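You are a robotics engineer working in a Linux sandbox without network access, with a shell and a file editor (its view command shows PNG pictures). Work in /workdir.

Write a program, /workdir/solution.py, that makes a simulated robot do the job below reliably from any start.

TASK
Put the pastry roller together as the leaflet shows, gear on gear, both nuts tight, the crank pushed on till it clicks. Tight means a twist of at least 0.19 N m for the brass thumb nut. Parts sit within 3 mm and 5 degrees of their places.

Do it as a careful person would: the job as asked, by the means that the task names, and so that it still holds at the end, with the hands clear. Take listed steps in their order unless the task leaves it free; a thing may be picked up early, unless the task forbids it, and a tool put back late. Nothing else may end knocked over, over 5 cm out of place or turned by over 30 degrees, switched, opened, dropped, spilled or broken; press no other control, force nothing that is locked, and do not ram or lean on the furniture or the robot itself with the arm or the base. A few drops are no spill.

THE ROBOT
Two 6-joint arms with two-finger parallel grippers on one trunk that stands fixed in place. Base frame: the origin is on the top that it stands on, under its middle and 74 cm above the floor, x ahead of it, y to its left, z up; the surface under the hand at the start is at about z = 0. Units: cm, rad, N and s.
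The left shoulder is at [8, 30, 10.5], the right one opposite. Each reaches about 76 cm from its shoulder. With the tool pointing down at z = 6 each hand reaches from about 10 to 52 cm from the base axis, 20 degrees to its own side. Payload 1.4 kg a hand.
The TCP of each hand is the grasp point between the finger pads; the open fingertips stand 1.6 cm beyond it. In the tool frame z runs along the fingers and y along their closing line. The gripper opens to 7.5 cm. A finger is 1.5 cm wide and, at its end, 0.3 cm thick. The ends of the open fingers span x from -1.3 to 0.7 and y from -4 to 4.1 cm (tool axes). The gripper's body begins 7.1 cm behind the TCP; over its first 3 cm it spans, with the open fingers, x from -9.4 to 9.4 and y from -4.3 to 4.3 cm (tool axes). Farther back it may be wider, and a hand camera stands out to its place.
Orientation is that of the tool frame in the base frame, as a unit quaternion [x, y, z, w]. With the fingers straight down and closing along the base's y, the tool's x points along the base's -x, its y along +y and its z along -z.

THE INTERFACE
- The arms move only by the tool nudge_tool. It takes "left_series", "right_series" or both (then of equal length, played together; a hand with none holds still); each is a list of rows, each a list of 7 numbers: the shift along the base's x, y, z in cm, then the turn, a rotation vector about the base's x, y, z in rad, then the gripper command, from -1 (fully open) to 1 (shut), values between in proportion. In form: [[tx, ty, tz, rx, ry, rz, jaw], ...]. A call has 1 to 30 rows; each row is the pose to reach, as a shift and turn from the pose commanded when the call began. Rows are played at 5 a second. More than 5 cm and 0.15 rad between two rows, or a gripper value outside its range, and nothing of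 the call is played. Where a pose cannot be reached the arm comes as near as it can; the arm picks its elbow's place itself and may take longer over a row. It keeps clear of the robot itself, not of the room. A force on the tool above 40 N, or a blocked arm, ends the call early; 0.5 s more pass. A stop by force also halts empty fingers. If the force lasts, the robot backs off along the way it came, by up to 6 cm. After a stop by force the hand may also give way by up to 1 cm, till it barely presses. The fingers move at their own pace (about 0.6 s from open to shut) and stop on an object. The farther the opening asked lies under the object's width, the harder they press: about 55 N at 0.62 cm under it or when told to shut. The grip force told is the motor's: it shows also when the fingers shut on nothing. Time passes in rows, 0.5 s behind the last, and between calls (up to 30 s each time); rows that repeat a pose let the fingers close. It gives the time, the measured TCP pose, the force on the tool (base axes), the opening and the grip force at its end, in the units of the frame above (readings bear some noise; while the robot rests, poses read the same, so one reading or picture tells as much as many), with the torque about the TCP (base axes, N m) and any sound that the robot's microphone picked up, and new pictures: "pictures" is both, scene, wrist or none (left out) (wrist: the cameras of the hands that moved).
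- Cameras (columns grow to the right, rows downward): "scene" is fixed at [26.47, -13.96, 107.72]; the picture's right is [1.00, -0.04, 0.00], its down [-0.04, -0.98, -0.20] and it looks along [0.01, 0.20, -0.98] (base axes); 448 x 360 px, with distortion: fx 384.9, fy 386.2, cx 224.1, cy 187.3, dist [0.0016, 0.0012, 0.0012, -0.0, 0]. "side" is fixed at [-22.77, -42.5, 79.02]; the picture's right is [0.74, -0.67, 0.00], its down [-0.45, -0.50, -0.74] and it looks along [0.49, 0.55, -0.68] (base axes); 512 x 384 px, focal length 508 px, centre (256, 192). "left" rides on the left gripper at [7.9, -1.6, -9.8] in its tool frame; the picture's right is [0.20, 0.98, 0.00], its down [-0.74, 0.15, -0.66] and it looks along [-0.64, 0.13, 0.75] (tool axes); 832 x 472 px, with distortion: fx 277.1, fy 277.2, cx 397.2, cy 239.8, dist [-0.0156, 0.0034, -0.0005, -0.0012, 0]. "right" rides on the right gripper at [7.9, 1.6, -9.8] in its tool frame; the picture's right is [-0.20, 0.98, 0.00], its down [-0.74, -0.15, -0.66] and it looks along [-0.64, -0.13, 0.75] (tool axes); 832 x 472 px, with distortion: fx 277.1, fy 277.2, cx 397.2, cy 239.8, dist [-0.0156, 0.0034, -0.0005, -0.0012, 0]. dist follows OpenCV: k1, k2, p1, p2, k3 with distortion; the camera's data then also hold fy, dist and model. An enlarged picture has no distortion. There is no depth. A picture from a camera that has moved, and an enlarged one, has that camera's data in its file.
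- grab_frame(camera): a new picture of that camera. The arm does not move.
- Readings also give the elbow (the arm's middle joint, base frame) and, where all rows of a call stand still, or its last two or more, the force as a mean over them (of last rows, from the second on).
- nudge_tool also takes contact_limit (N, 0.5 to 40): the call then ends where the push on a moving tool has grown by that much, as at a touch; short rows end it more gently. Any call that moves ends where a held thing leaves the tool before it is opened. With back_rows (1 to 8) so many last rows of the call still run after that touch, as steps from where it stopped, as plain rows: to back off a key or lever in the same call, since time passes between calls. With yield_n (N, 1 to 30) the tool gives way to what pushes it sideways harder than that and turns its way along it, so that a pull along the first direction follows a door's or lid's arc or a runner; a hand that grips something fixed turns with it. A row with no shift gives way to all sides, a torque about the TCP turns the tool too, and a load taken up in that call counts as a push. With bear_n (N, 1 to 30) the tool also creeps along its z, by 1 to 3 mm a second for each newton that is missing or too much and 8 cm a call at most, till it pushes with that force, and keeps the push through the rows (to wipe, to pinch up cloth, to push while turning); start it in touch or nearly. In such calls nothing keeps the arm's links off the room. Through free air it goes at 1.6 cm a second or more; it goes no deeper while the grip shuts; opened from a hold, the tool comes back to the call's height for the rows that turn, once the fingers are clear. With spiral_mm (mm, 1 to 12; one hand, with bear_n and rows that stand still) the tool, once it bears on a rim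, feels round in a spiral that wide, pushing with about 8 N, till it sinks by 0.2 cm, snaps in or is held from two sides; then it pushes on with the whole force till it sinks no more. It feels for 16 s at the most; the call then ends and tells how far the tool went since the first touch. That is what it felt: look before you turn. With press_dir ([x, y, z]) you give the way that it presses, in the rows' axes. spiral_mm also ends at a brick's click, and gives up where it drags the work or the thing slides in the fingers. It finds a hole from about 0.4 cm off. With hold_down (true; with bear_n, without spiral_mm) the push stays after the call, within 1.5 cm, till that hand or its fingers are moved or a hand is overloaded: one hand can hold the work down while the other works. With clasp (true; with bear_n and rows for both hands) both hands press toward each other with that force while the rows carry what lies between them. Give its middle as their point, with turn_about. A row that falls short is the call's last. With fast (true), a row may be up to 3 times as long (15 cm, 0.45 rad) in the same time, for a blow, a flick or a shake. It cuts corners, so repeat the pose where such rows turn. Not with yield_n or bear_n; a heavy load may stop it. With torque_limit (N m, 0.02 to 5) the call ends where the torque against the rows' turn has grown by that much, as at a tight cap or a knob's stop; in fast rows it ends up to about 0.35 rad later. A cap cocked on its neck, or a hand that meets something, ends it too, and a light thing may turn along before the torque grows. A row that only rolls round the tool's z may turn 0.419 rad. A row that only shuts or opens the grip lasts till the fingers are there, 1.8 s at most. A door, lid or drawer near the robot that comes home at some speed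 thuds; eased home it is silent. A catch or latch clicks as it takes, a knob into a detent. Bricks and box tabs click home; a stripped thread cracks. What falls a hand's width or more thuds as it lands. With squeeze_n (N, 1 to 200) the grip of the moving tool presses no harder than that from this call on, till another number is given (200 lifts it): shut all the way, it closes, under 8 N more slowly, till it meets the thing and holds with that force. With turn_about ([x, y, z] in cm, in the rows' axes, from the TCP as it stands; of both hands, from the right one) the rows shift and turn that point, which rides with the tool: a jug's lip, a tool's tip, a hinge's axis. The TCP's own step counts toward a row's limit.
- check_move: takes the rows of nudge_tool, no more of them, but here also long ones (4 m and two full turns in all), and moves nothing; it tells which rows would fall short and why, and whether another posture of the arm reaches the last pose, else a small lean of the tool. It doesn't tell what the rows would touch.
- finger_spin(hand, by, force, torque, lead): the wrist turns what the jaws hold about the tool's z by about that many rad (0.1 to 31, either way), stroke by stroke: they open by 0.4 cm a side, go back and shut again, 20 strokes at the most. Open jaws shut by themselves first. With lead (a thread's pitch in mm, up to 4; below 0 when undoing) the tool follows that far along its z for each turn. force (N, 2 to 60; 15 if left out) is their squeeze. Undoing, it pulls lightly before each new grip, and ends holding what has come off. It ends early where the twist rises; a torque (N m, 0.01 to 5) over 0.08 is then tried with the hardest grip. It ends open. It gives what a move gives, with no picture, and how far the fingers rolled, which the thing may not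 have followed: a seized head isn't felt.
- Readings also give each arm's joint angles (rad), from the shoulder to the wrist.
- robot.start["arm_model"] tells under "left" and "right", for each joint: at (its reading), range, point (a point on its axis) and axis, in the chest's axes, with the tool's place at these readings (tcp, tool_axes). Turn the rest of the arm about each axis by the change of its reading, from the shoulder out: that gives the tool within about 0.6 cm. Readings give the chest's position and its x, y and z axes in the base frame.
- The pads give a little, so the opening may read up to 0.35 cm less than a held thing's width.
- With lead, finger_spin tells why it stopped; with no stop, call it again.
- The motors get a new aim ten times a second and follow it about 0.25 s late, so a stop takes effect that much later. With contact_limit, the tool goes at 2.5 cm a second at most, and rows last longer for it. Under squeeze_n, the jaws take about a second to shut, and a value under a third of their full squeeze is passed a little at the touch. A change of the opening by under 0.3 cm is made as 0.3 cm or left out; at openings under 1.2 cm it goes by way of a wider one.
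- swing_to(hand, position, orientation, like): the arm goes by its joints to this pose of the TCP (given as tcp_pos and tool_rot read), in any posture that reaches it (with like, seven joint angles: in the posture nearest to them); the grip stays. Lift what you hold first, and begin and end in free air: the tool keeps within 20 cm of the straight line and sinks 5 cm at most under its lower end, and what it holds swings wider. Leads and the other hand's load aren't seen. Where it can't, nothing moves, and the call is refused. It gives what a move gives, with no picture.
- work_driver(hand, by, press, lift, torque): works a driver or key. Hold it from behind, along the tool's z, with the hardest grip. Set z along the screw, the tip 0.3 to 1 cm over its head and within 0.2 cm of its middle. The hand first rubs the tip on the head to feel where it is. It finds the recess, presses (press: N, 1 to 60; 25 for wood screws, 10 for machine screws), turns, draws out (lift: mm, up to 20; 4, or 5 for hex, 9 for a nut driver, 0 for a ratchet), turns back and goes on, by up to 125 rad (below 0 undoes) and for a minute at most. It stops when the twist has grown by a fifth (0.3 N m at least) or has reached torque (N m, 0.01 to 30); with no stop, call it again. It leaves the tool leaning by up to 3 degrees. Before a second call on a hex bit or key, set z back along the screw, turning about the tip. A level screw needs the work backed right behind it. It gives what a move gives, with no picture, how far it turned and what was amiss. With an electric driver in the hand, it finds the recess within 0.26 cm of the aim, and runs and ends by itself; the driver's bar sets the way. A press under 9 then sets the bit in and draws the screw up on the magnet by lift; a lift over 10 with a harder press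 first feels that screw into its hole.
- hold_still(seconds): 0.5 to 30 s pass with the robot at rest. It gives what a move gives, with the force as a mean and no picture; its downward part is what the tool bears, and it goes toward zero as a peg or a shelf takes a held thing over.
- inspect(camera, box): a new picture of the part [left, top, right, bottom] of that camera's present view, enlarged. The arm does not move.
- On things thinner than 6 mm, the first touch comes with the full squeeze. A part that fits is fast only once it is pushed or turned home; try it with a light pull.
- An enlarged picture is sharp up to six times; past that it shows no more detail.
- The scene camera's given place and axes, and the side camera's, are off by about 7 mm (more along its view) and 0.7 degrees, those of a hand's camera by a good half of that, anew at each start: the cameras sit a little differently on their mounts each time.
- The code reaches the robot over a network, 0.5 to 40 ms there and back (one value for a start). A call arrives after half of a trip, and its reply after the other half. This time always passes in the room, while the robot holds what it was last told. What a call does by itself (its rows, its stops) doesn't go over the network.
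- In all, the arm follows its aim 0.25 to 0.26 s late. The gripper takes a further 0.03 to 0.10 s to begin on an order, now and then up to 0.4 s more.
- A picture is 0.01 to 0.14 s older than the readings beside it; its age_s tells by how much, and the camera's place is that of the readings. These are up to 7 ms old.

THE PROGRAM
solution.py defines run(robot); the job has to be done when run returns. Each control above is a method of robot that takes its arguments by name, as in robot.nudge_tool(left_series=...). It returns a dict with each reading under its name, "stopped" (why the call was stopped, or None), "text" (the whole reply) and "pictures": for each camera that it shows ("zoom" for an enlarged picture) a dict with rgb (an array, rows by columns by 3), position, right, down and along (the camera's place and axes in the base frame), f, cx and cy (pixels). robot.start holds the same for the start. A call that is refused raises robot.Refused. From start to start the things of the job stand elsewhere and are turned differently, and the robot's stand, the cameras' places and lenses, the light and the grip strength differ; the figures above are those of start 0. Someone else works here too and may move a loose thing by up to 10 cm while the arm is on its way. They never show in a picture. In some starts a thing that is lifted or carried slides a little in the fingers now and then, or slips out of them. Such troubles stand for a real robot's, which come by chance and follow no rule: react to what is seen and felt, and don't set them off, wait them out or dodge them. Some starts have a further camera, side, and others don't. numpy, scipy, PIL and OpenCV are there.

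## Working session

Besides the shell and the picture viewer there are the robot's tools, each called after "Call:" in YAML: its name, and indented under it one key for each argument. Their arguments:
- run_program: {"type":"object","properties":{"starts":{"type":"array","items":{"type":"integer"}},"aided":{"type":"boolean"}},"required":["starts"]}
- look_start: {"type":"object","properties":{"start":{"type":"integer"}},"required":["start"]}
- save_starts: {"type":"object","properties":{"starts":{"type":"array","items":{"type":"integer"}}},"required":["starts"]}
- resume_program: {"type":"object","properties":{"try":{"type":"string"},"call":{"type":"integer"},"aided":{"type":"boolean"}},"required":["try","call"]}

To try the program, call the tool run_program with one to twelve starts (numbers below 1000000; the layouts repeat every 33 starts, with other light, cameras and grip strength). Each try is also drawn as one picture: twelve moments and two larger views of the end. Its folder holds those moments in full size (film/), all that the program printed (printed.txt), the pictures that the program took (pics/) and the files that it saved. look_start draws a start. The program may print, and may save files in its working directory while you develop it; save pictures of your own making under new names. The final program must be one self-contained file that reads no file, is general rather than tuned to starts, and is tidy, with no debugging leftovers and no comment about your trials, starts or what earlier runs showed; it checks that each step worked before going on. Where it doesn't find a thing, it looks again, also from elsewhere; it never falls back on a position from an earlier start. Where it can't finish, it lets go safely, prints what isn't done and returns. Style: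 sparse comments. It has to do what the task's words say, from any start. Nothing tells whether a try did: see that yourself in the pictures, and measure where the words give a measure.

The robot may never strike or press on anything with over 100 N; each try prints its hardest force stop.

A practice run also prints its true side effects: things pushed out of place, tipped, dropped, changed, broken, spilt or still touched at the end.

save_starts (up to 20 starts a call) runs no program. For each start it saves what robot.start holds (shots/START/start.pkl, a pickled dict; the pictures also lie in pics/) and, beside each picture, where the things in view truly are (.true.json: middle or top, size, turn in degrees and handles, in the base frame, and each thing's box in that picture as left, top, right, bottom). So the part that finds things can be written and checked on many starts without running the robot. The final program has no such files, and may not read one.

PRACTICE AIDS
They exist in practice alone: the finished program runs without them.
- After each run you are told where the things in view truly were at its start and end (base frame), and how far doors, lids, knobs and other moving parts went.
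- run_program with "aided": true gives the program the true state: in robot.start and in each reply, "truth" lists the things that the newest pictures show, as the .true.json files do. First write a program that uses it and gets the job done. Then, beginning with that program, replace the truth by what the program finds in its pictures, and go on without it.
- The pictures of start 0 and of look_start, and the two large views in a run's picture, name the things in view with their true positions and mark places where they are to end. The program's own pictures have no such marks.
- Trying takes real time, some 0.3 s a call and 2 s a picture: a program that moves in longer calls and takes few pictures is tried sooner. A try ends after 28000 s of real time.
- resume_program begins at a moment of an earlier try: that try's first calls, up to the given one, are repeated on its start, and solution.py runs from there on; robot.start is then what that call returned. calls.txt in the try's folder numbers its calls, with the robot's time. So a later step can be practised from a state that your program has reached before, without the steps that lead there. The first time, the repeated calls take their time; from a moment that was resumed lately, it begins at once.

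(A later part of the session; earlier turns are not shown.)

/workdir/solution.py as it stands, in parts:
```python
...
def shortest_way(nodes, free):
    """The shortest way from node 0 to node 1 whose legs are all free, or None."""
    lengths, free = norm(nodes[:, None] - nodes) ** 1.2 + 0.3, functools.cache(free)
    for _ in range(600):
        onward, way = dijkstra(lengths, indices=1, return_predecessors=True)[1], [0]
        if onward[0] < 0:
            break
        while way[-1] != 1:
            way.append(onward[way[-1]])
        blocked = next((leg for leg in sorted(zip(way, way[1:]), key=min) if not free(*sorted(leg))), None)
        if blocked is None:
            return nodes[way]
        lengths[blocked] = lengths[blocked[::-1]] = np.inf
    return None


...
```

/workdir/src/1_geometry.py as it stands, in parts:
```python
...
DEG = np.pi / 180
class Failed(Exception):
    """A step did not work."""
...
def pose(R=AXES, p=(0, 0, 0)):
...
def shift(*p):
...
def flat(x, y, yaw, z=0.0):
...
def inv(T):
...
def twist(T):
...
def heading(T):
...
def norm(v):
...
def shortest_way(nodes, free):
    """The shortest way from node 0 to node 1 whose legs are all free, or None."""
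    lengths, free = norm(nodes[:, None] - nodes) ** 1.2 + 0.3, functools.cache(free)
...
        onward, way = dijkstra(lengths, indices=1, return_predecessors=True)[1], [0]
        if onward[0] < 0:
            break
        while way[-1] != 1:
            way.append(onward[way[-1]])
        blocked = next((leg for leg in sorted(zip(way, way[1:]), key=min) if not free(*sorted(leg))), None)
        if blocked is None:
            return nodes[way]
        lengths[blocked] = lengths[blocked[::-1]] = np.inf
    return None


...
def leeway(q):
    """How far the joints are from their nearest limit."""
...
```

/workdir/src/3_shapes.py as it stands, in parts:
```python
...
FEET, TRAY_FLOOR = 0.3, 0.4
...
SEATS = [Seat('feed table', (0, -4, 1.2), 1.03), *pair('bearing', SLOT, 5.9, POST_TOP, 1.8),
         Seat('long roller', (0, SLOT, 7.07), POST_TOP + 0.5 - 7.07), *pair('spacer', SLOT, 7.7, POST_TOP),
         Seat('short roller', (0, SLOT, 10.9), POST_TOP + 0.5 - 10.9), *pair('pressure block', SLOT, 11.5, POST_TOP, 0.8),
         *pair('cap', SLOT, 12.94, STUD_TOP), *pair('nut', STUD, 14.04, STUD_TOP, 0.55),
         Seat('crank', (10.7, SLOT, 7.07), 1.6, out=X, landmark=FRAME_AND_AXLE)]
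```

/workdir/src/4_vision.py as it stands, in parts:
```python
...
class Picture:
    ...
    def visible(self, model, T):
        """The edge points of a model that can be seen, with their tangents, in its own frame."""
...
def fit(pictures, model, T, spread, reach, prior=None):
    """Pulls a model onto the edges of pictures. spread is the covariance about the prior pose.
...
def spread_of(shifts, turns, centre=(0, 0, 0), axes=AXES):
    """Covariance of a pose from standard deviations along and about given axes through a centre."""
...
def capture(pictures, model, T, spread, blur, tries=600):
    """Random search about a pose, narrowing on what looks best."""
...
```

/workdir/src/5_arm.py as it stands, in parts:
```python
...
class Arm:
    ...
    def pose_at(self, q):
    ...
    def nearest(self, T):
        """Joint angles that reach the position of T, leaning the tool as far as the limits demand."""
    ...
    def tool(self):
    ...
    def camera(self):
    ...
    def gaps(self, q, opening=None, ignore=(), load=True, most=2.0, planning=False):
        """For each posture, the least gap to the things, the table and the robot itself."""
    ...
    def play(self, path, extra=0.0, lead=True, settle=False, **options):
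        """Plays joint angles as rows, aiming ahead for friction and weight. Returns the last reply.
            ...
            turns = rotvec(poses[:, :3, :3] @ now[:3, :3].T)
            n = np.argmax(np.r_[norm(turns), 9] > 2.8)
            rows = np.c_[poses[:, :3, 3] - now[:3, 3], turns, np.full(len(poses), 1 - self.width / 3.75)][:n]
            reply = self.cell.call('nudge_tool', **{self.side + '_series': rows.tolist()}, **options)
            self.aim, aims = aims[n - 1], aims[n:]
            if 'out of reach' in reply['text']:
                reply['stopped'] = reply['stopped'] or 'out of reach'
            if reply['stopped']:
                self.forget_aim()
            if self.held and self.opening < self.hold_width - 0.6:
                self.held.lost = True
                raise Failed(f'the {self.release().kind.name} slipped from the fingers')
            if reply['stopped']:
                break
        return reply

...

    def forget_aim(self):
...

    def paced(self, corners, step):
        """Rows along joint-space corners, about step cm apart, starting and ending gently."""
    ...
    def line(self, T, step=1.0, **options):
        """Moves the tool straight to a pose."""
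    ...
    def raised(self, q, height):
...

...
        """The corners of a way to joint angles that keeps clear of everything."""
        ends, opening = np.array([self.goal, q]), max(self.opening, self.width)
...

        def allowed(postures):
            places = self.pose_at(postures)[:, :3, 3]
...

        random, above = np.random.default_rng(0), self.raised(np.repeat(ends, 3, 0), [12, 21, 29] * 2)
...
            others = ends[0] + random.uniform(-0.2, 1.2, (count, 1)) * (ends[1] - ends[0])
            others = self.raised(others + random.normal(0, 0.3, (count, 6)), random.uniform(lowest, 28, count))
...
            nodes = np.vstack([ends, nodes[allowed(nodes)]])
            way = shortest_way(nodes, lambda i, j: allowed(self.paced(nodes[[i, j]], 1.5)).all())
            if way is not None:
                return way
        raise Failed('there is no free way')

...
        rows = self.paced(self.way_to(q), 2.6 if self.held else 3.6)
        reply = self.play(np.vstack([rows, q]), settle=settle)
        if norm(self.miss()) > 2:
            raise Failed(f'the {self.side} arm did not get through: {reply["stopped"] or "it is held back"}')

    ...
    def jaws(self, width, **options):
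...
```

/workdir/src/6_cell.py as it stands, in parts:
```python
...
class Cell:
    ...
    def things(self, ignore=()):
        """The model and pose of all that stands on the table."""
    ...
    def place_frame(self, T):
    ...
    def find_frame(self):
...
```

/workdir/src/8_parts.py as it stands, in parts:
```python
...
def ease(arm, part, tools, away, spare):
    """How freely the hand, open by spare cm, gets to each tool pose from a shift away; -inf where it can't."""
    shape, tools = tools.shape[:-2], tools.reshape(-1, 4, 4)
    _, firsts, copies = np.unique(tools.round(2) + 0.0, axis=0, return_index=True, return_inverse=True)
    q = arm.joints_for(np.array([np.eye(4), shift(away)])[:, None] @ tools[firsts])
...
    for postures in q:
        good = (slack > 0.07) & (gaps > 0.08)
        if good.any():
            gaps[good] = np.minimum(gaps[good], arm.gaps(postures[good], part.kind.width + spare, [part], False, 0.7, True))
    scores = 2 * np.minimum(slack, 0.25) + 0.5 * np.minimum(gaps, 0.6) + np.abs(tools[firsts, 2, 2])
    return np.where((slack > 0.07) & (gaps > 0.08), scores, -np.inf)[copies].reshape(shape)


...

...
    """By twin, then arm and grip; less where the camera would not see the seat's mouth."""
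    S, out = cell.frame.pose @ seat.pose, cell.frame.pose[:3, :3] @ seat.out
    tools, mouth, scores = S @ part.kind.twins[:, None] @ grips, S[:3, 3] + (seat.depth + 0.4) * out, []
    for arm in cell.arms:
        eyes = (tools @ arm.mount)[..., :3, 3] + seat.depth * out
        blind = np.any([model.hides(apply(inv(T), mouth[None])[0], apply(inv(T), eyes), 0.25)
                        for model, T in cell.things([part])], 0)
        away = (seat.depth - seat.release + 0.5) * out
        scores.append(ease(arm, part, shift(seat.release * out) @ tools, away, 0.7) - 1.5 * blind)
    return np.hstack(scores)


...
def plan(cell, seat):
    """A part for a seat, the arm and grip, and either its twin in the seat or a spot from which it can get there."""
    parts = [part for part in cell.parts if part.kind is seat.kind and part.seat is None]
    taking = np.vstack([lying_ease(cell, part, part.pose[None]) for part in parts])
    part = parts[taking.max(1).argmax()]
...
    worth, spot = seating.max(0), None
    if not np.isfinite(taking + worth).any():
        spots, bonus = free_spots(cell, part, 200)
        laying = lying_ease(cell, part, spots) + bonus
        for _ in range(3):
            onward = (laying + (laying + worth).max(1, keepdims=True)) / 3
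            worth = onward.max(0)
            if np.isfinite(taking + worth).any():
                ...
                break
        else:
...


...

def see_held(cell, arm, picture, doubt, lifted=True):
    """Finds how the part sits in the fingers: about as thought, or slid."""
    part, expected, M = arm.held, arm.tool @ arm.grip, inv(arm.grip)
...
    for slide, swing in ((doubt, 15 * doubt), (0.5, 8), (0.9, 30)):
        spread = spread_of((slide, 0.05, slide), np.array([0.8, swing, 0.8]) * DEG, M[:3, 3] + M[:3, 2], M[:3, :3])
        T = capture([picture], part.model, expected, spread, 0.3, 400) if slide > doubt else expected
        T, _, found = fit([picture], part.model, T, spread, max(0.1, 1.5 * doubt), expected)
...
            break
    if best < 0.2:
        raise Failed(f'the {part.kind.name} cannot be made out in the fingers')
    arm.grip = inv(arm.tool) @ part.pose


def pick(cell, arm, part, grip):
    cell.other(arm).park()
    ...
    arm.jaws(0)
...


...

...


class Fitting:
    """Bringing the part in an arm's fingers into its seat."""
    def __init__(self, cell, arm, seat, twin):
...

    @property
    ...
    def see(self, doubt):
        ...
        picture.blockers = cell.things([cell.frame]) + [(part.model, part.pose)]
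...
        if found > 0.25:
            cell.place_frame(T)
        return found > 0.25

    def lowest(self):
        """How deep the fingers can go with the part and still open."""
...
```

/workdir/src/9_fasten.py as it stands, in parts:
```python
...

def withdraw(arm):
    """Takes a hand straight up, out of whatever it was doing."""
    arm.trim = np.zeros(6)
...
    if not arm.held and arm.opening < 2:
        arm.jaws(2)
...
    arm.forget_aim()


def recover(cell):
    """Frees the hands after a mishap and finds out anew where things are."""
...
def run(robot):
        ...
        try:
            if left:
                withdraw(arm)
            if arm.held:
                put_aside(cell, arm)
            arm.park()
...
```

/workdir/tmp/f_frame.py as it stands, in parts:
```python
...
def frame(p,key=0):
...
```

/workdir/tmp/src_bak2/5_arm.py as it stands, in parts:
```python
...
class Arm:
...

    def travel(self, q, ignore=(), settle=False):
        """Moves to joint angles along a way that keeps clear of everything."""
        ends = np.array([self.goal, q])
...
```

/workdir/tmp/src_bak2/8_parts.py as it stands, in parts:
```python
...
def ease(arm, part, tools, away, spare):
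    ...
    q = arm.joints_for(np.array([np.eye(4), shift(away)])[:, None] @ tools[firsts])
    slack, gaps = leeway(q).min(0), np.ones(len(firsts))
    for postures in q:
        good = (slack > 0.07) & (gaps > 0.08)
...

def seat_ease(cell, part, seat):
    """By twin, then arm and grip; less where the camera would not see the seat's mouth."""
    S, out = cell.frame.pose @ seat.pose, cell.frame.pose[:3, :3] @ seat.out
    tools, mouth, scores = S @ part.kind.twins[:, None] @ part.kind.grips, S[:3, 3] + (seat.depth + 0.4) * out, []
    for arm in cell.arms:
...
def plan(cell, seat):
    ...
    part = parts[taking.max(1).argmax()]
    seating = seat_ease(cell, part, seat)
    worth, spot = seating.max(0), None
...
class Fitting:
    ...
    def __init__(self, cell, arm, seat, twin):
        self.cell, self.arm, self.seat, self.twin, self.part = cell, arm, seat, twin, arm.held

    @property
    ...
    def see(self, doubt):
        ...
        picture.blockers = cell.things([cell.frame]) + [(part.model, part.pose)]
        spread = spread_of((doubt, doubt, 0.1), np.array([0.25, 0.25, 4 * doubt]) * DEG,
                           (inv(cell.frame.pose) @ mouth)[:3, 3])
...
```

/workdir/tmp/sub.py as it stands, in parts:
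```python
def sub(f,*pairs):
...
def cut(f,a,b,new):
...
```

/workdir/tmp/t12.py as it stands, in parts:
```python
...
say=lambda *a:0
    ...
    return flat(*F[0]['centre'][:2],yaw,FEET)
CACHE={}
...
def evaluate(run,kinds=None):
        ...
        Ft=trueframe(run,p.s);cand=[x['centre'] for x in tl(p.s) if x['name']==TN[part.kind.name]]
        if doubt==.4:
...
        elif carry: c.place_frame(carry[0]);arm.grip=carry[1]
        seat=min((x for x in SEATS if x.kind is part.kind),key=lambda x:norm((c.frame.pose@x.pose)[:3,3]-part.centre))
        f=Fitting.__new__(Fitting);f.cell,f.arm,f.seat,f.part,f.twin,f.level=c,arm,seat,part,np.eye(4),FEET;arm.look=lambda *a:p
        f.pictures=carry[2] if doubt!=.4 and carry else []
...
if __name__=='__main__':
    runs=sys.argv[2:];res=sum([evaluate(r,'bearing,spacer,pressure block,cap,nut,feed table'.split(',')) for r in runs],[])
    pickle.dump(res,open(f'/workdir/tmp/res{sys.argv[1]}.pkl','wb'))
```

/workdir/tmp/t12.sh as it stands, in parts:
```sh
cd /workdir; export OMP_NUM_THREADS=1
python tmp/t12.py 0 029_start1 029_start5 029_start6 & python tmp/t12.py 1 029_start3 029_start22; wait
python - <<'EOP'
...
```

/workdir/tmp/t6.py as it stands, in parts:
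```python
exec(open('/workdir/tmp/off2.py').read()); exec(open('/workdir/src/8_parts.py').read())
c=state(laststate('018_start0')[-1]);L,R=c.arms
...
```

```bash
cd /workdir && python - <<'EOF'
exec(open('tmp/sub.py').read())
sub('src/5_arm.py',
'''    def forget_aim(self):
        self.goal, self.aim, self.lead = self.q.copy(), self.q + self.trim, np.zeros(6)
''','''    def forget_aim(self):
        """For when the commanded pose is the measured one."""
        self.goal, self.aim, self.lead = self.q.copy(), self.q.copy(), np.zeros(6)
''',
'''            self.forget_aim()
            raise Failed(f'the {self.side} arm did not get through''','''            raise Failed(f'the {self.side} arm did not get through''')
cut('src/5_arm.py','    def way_to(self','    def travel(self','''    def way_to(self, q):
        """The corners of a way to joint angles that keeps clear of everything."""
        ends, opening = np.array([self.goal, q]), max(self.opening, self.width)
        tools, room = self.pose_at(ends), self.gaps(ends, opening)
        if room[1] < -0.1:
            raise Failed(f'something is in the way of the {self.side} hand')

        def allowed(postures):
            places = self.pose_at(postures)[:, :3, 3]
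            away = norm(places[:, None] - tools[:, :3, 3])
            high = places[:, 2] >= np.minimum((tools[:, 2, 3] - 1 + 0.3 * away).min(1), 11)
            needed = np.minimum((room - 0.15 + widening * away).min(1), 1.8)
            return high & (self.gaps(postures, opening) >= needed)

        random, above = np.random.default_rng(0), self.raised(np.repeat(ends, 3, 0), [12, 21, 29] * 2)
        for count, lowest, widening in ((14, 27, 0.2), (40, 12, 0.1), (120, 12, 0.03)):
            others = ends[0] + random.uniform(-0.2, 1.2, (count, 1)) * (ends[1] - ends[0])
            others = self.raised(others + random.normal(0, 0.3, (count, 6)), random.uniform(lowest, 28, count))
            near = self.nearest(shift(random.normal(6 * Z, 4, (count // 5, 1, 3))) @ tools).reshape(-1, 6)
            nodes = np.vstack([above, others, near])
            nodes = np.vstack([ends, nodes[allowed(nodes)]])
            way = shortest_way(nodes, lambda i, j: allowed(self.paced(nodes[[i, j]], 1.5)).all())
            if way is not None:
                return way
        raise Failed('there is no free way')

''')
sub('src/5_arm.py','''    def travel(self, q, ignore=(), settle=False):
        rows = self.paced(self.way_to(q, ignore),''','''    def travel(self, q, settle=False):
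        rows = self.paced(self.way_to(q),''')
sub('src/1_geometry.py',"    for _ in range(600):\n","    for _ in range(300):\n")
cut('src/9_fasten.py','def withdraw(arm):','def recover(cell):','''def withdraw(arm):
    """Takes a hand straight up, out of whatever it was doing."""
    arm.trim = np.zeros(6)
    arm.play(arm.q)
    if not arm.held and arm.opening < 2:
        arm.jaws(2)
    arm.line(shift(0, 0, np.clip(21 - arm.tool[2, 3], 0, 10)) @ arm.tool, 1.5, settle=True)
    arm.forget_aim()


''')
sub('src/9_fasten.py','''    for arm in cell.arms:
        withdraw(arm)
    cell.find_frame()''','''    for arm in cell.arms:
        if norm(arm.goal - arm.parked) > 0.1:
            withdraw(arm)
    cell.find_frame()''',
'''            withdraw(arm)
            if arm.held:
''','''            if left:
                withdraw(arm)
            if arm.held:
''')
sub('src/8_parts.py',
"    slack, gaps = leeway(q).min(0), np.ones(len(firsts))\n",
"    slack = np.minimum.reduce([leeway(q), q[..., 2] + 1.05, 1.25 - np.abs(q[..., 4])]).min(0)\n    gaps = np.ones(len(firsts))\n",
'def seat_ease(cell, part, seat):','def seat_ease(cell, part, seat, grips):',
'S @ part.kind.twins[:, None] @ part.kind.grips,','S @ part.kind.twins[:, None] @ grips,',
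'seating = seat_ease(cell, part, seat)','seating = seat_ease(cell, part, seat, part.kind.grips)',
'''        self.cell, self.arm, self.seat, self.twin, self.part = cell, arm, seat, twin, arm.held
''','''        self.cell, self.arm, self.seat, self.part, self.level = cell, arm, seat, arm.held, FEET
        scores = seat_ease(cell, arm.held, seat, inv(arm.grip)[None])[:, cell.arms.index(arm)]
        self.twin = arm.held.kind.twins[scores.argmax()] if np.isfinite(scores).any() else twin
''')
cut('src/8_parts.py','def see_held(','def pick(','''def see_held(cell, arm, picture, doubt, lifted=True):
    """Finds how the part sits in the fingers: about as thought, or slid."""
    part, expected, M = arm.held, arm.tool @ arm.grip, inv(arm.grip)
    picture.blockers, best, most = cell.things(), 0.0, 0.0
    for slide, swing in ((doubt, 15 * doubt), (0.5, 8), (0.9, 30)):
        spread = spread_of((slide, 0.05, slide), np.array([0.8, swing, 0.8]) * DEG, M[:3, 3] + M[:3, 2], M[:3, :3])
        T = capture([picture], part.model, expected, spread, 0.3, 400) if slide > doubt else expected
        T, _, found = fit([picture], part.model, T, spread, max(0.1, 1.5 * doubt), expected)
        matches = found * len(picture.visible(part.model, T)[0])
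        say('see_held', slide, round(found, 2), twist(inv(expected) @ T) * [1, 1, 1, 57, 57, 57], round(matches))
        if found > 1.15 * best and matches > 1.15 * most:
            best, most, part.pose = found, matches, T
        if best > (0.35 if slide > doubt or not lifted else 0.58):
            break
    if best < 0.2:
        raise Failed(f'the {part.kind.name} cannot be made out in the fingers')
    arm.grip = inv(arm.tool) @ part.pose


''')
cut('src/8_parts.py','        spread = spread_of((doubt, doubt, 0.1)','    def lowest(self)','''        centre = (inv(cell.frame.pose) @ mouth)[:3, 3]
        level = flat(*mouth[:2, 3], heading(mouth), self.level) @ shift(-centre * [1, 1, 0])
        spread = spread_of((doubt, doubt, LEVEL_DOUBT), np.array([0.25, 0.25, 4 * doubt]) * DEG, centre)
        T, _, found = fit([picture], seat.landmark, cell.frame.pose, spread, 1.5 * doubt, level)
        say('see_frame', round(found, 2), twist(inv(self.place) @ T @ seat.pose) * [1, 1, 1, 57, 57, 57], T[2, 3])
        if found > 0.25:
            cell.place_frame(T)
        return found > 0.25

''')
sub('src/8_parts.py','class Fitting:','LEVEL_DOUBT = 0.04\n\n\nclass Fitting:')
sub('tmp/t12.py',"f.cell,f.arm,f.seat,f.part,f.twin=c,arm,seat,part,np.eye(4);","f.cell,f.arm,f.seat,f.part,f.twin,f.level=c,arm,seat,part,np.eye(4),FEET;",
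"        if doubt==.4: first=None\n","        if doubt==.4:\n            m=(c.frame.pose@seat0(c,part).pose)[:3,3];r=m-arm.camera[:3,3];c.place_frame(shift(r*(FEET+seat0(c,part).pose[2,3]-m[2])/r[2])@c.frame.pose)\n",
"CACHE={}","CACHE={}\nLEVEL_DOUBT=float(os.environ.get('LD',LEVEL_DOUBT))\ndef seat0(c,part): return min((x for x in SEATS if x.kind is part.kind),key=lambda x:norm((c.frame.pose@x.pose)[:3,3]-part.centre))")
EOF
for ld in 0.015 0.04 0.08; do echo LD $ld; LD=$ld sh tmp/t12.sh | cut -c1-260; done
```

```text
LD 0.015
feed table 7 along mean -0.03 sd 0.08 | across 0.07 | horiz rms 0.10 max 0.12 | 1:0.02 5:-0.09 6:-0.14 6:-0.02 3:-0.09 22:0.11
bearing 12 along mean -0.06 sd 0.08 | across 0.07 | horiz rms 0.09 max 0.14 | 1:-0.11 1:-0.06 5:-0.12 5:0.13 5:-0.16 5:-0.08 6:-0.04 3:-0.09 3:-0.03 22:-0.06
spacer 10 along mean 0.01 sd 0.05 | across 0.07 | horiz rms 0.08 max 0.14 | 1:-0.05 1:-0.06 5:-0.04 5:0.02 6:0.05 6:0.08 3:-0.05 3:0.01 22:0.04 22:0.08
pressure block 10 along mean -0.06 sd 0.06 | across 0.06 | horiz rms 0.07 max 0.12 | 1:-0.07 1:-0.08 5:-0.06 5:-0.11 6:0.02 6:-0.01 3:-0.14 3:-0.02 22:0.01 22:-0.17
cap 10 along mean 0.02 sd 0.04 | across 0.08 | horiz rms 0.08 max 0.14 | 1:0.00 1:0.01 5:0.01 5:0.02 6:0.05 6:0.02 3:-0.07 3:0.05 22:0.09 22:-0.00
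nut 59 along mean -0.25 sd 0.11 | across 0.08 | horiz rms 0.24 max 0.43 | 1:-0.11 1:-0.29 1:-0.33 1:-0.34 1:-0.28 1:-0.25 1:-0.27 1:-0.26 1:-0.30 1:-0.22 1:-0.25 1:-0.28 1:-0.27 1:-0.25 1:-0.29 1:-0.28 1:-0.30 5:-0.17 5:-0.26 5:-0.38 5:-0.39 5:-0.25 6:-0.16 6:
LD 0.04
feed table 7 along mean -0.02 sd 0.04 | across 0.07 | horiz rms 0.08 max 0.12 | 1:0.00 5:-0.07 6:-0.03 6:0.03 3:-0.09 22:0.00
bearing 12 along mean -0.04 sd 0.09 | across 0.06 | horiz rms 0.10 max 0.21 | 1:-0.09 1:-0.07 5:-0.13 5:0.21 5:-0.10 5:-0.02 6:-0.06 3:-0.09 3:0.01 22:-0.05
spacer 10 along mean 0.04 sd 0.06 | across 0.06 | horiz rms 0.08 max 0.13 | 1:-0.00 1:-0.08 5:0.01 5:0.09 6:0.07 6:0.08 3:-0.01 3:0.02 22:0.07 22:0.13
pressure block 10 along mean -0.01 sd 0.06 | across 0.05 | horiz rms 0.07 max 0.12 | 1:-0.04 1:-0.07 5:0.02 5:0.01 6:0.01 6:0.01 3:-0.16 3:0.05 22:0.08 22:-0.04
cap 10 along mean 0.06 sd 0.05 | across 0.07 | horiz rms 0.09 max 0.15 | 1:0.09 1:0.02 5:0.06 5:0.05 6:0.12 6:-0.02 3:0.00 3:0.07 22:0.15 22:0.06
nut 59 along mean -0.29 sd 0.14 | across 0.09 | horiz rms 0.29 max 0.57 | 1:-0.10 1:-0.33 1:-0.39 1:-0.43 1:-0.34 1:-0.34 1:-0.32 1:-0.32 1:-0.38 1:-0.29 1:-0.33 1:-0.34 1:-0.33 1:-0.32 1:-0.33 1:-0.34 1:-0.37 5:-0.15 5:-0.28 5:-0.40 5:-0.42 5:-0.25 6:-0.16 6:
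LD 0.08
feed table 7 along mean -0.02 sd 0.04 | across 0.08 | horiz rms 0.08 max 0.12 | 1:0.00 5:-0.04 6:-0.01 6:0.05 3:-0.08 22:-0.03
bearing 12 along mean 0.01 sd 0.11 | across 0.06 | horiz rms 0.11 max 0.23 | 1:-0.08 1:-0.06 5:-0.05 5:0.23 5:-0.05 5:0.14 6:-0.03 3:-0.09 3:0.13 22:-0.05
spacer 10 along mean 0.08 sd 0.08 | across 0.05 | horiz rms 0.11 max 0.18 | 1:0.02 1:-0.10 5:0.18 5:0.17 6:0.07 6:0.09 3:0.03 3:0.11 22:0.10 22:0.17
pressure block 10 along mean 0.04 sd 0.06 | across 0.05 | horiz rms 0.07 max 0.13 | 1:0.00 1:-0.07 5:0.06 5:0.06 6:-0.01 6:0.01 3:0.00 3:0.12 22:0.14 22:0.10
cap 10 along mean 0.13 sd 0.14 | across 0.07 | horiz rms 0.16 max 0.33 | 1:0.17 1:0.03 5:0.36 5:0.08 6:0.16 6:-0.10 3:0.14 3:0.10 22:0.35 22:-0.02
nut 59 along mean -0.31 sd 0.19 | across 0.10 | horiz rms 0.32 max 0.56 | 1:-0.10 1:-0.35 1:-0.43 1:-0.50 1:-0.41 1:-0.45 1:-0.34 1:-0.38 1:-0.51 1:-0.33 1:-0.40 1:-0.38 1:-0.39 1:-0.42 1:-0.37 1:-0.41 1:-0.61 5:-0.11 5:-0.32 5:-0.37 5:-0.23 5:-0.26 6:0.04 6:0
```

```bash
cd /workdir && sed -i 's/^LEVEL_DOUBT = 0.04/LEVEL_DOUBT = 0.02/' src/8_parts.py && sed -i "s/'bearing,spacer,pressure block,cap,nut,feed table'.split(',')/os.environ.get('KINDS','bearing,spacer,pressure block,cap,nut,feed table').split(',')/" tmp/t12.py && for r in 1.25 1.265 1.28; do sed -i -E "s/\(0, 0, 1.6\), 1\.2[0-9]+\)/(0, 0, 1.6), $r)/" src/3_shapes.py; echo $r; KINDS=nut sh tmp/t12.sh | sed -E 's/( 1:[-0-9.]+){12}//' | cut -c1-330; done
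```

```text
1.25
nut 59 along mean -0.15 sd 0.11 | across 0.08 | horiz rms 0.18 max 0.42 | 1:-0.18 1:-0.14 1:-0.20 1:-0.16 1:-0.15 5:-0.09 5:-0.20 5:-0.29 5:-0.29 5:-0.16 6:-0.05 6:0.23 3:-0.13 3:-0.36 3:-0.40 3:-0.13 3:-0.06 22:-0.15 22:0.09
1.265
nut 59 along mean -0.05 sd 0.10 | across 0.08 | horiz rms 0.13 max 0.33 | 1:-0.06 1:-0.03 1:-0.10 1:-0.04 1:-0.03 5:-0.03 5:-0.12 5:-0.16 5:-0.11 5:-0.10 6:0.05 6:0.28 3:-0.05 3:-0.27 3:-0.28 3:-0.07 3:0.04 22:-0.06 22:0.19
1.28
nut 59 along mean 0.03 sd 0.08 | across 0.08 | horiz rms 0.11 max 0.29 | 1:0.02 1:0.07 1:-0.03 1:0.05 1:0.07 5:0.02 5:-0.04 5:-0.07 5:-0.02 5:-0.04 6:0.12 6:0.15 3:0.03 3:-0.19 3:-0.17 3:0.00 3:0.12 22:0.03 22:0.27
```

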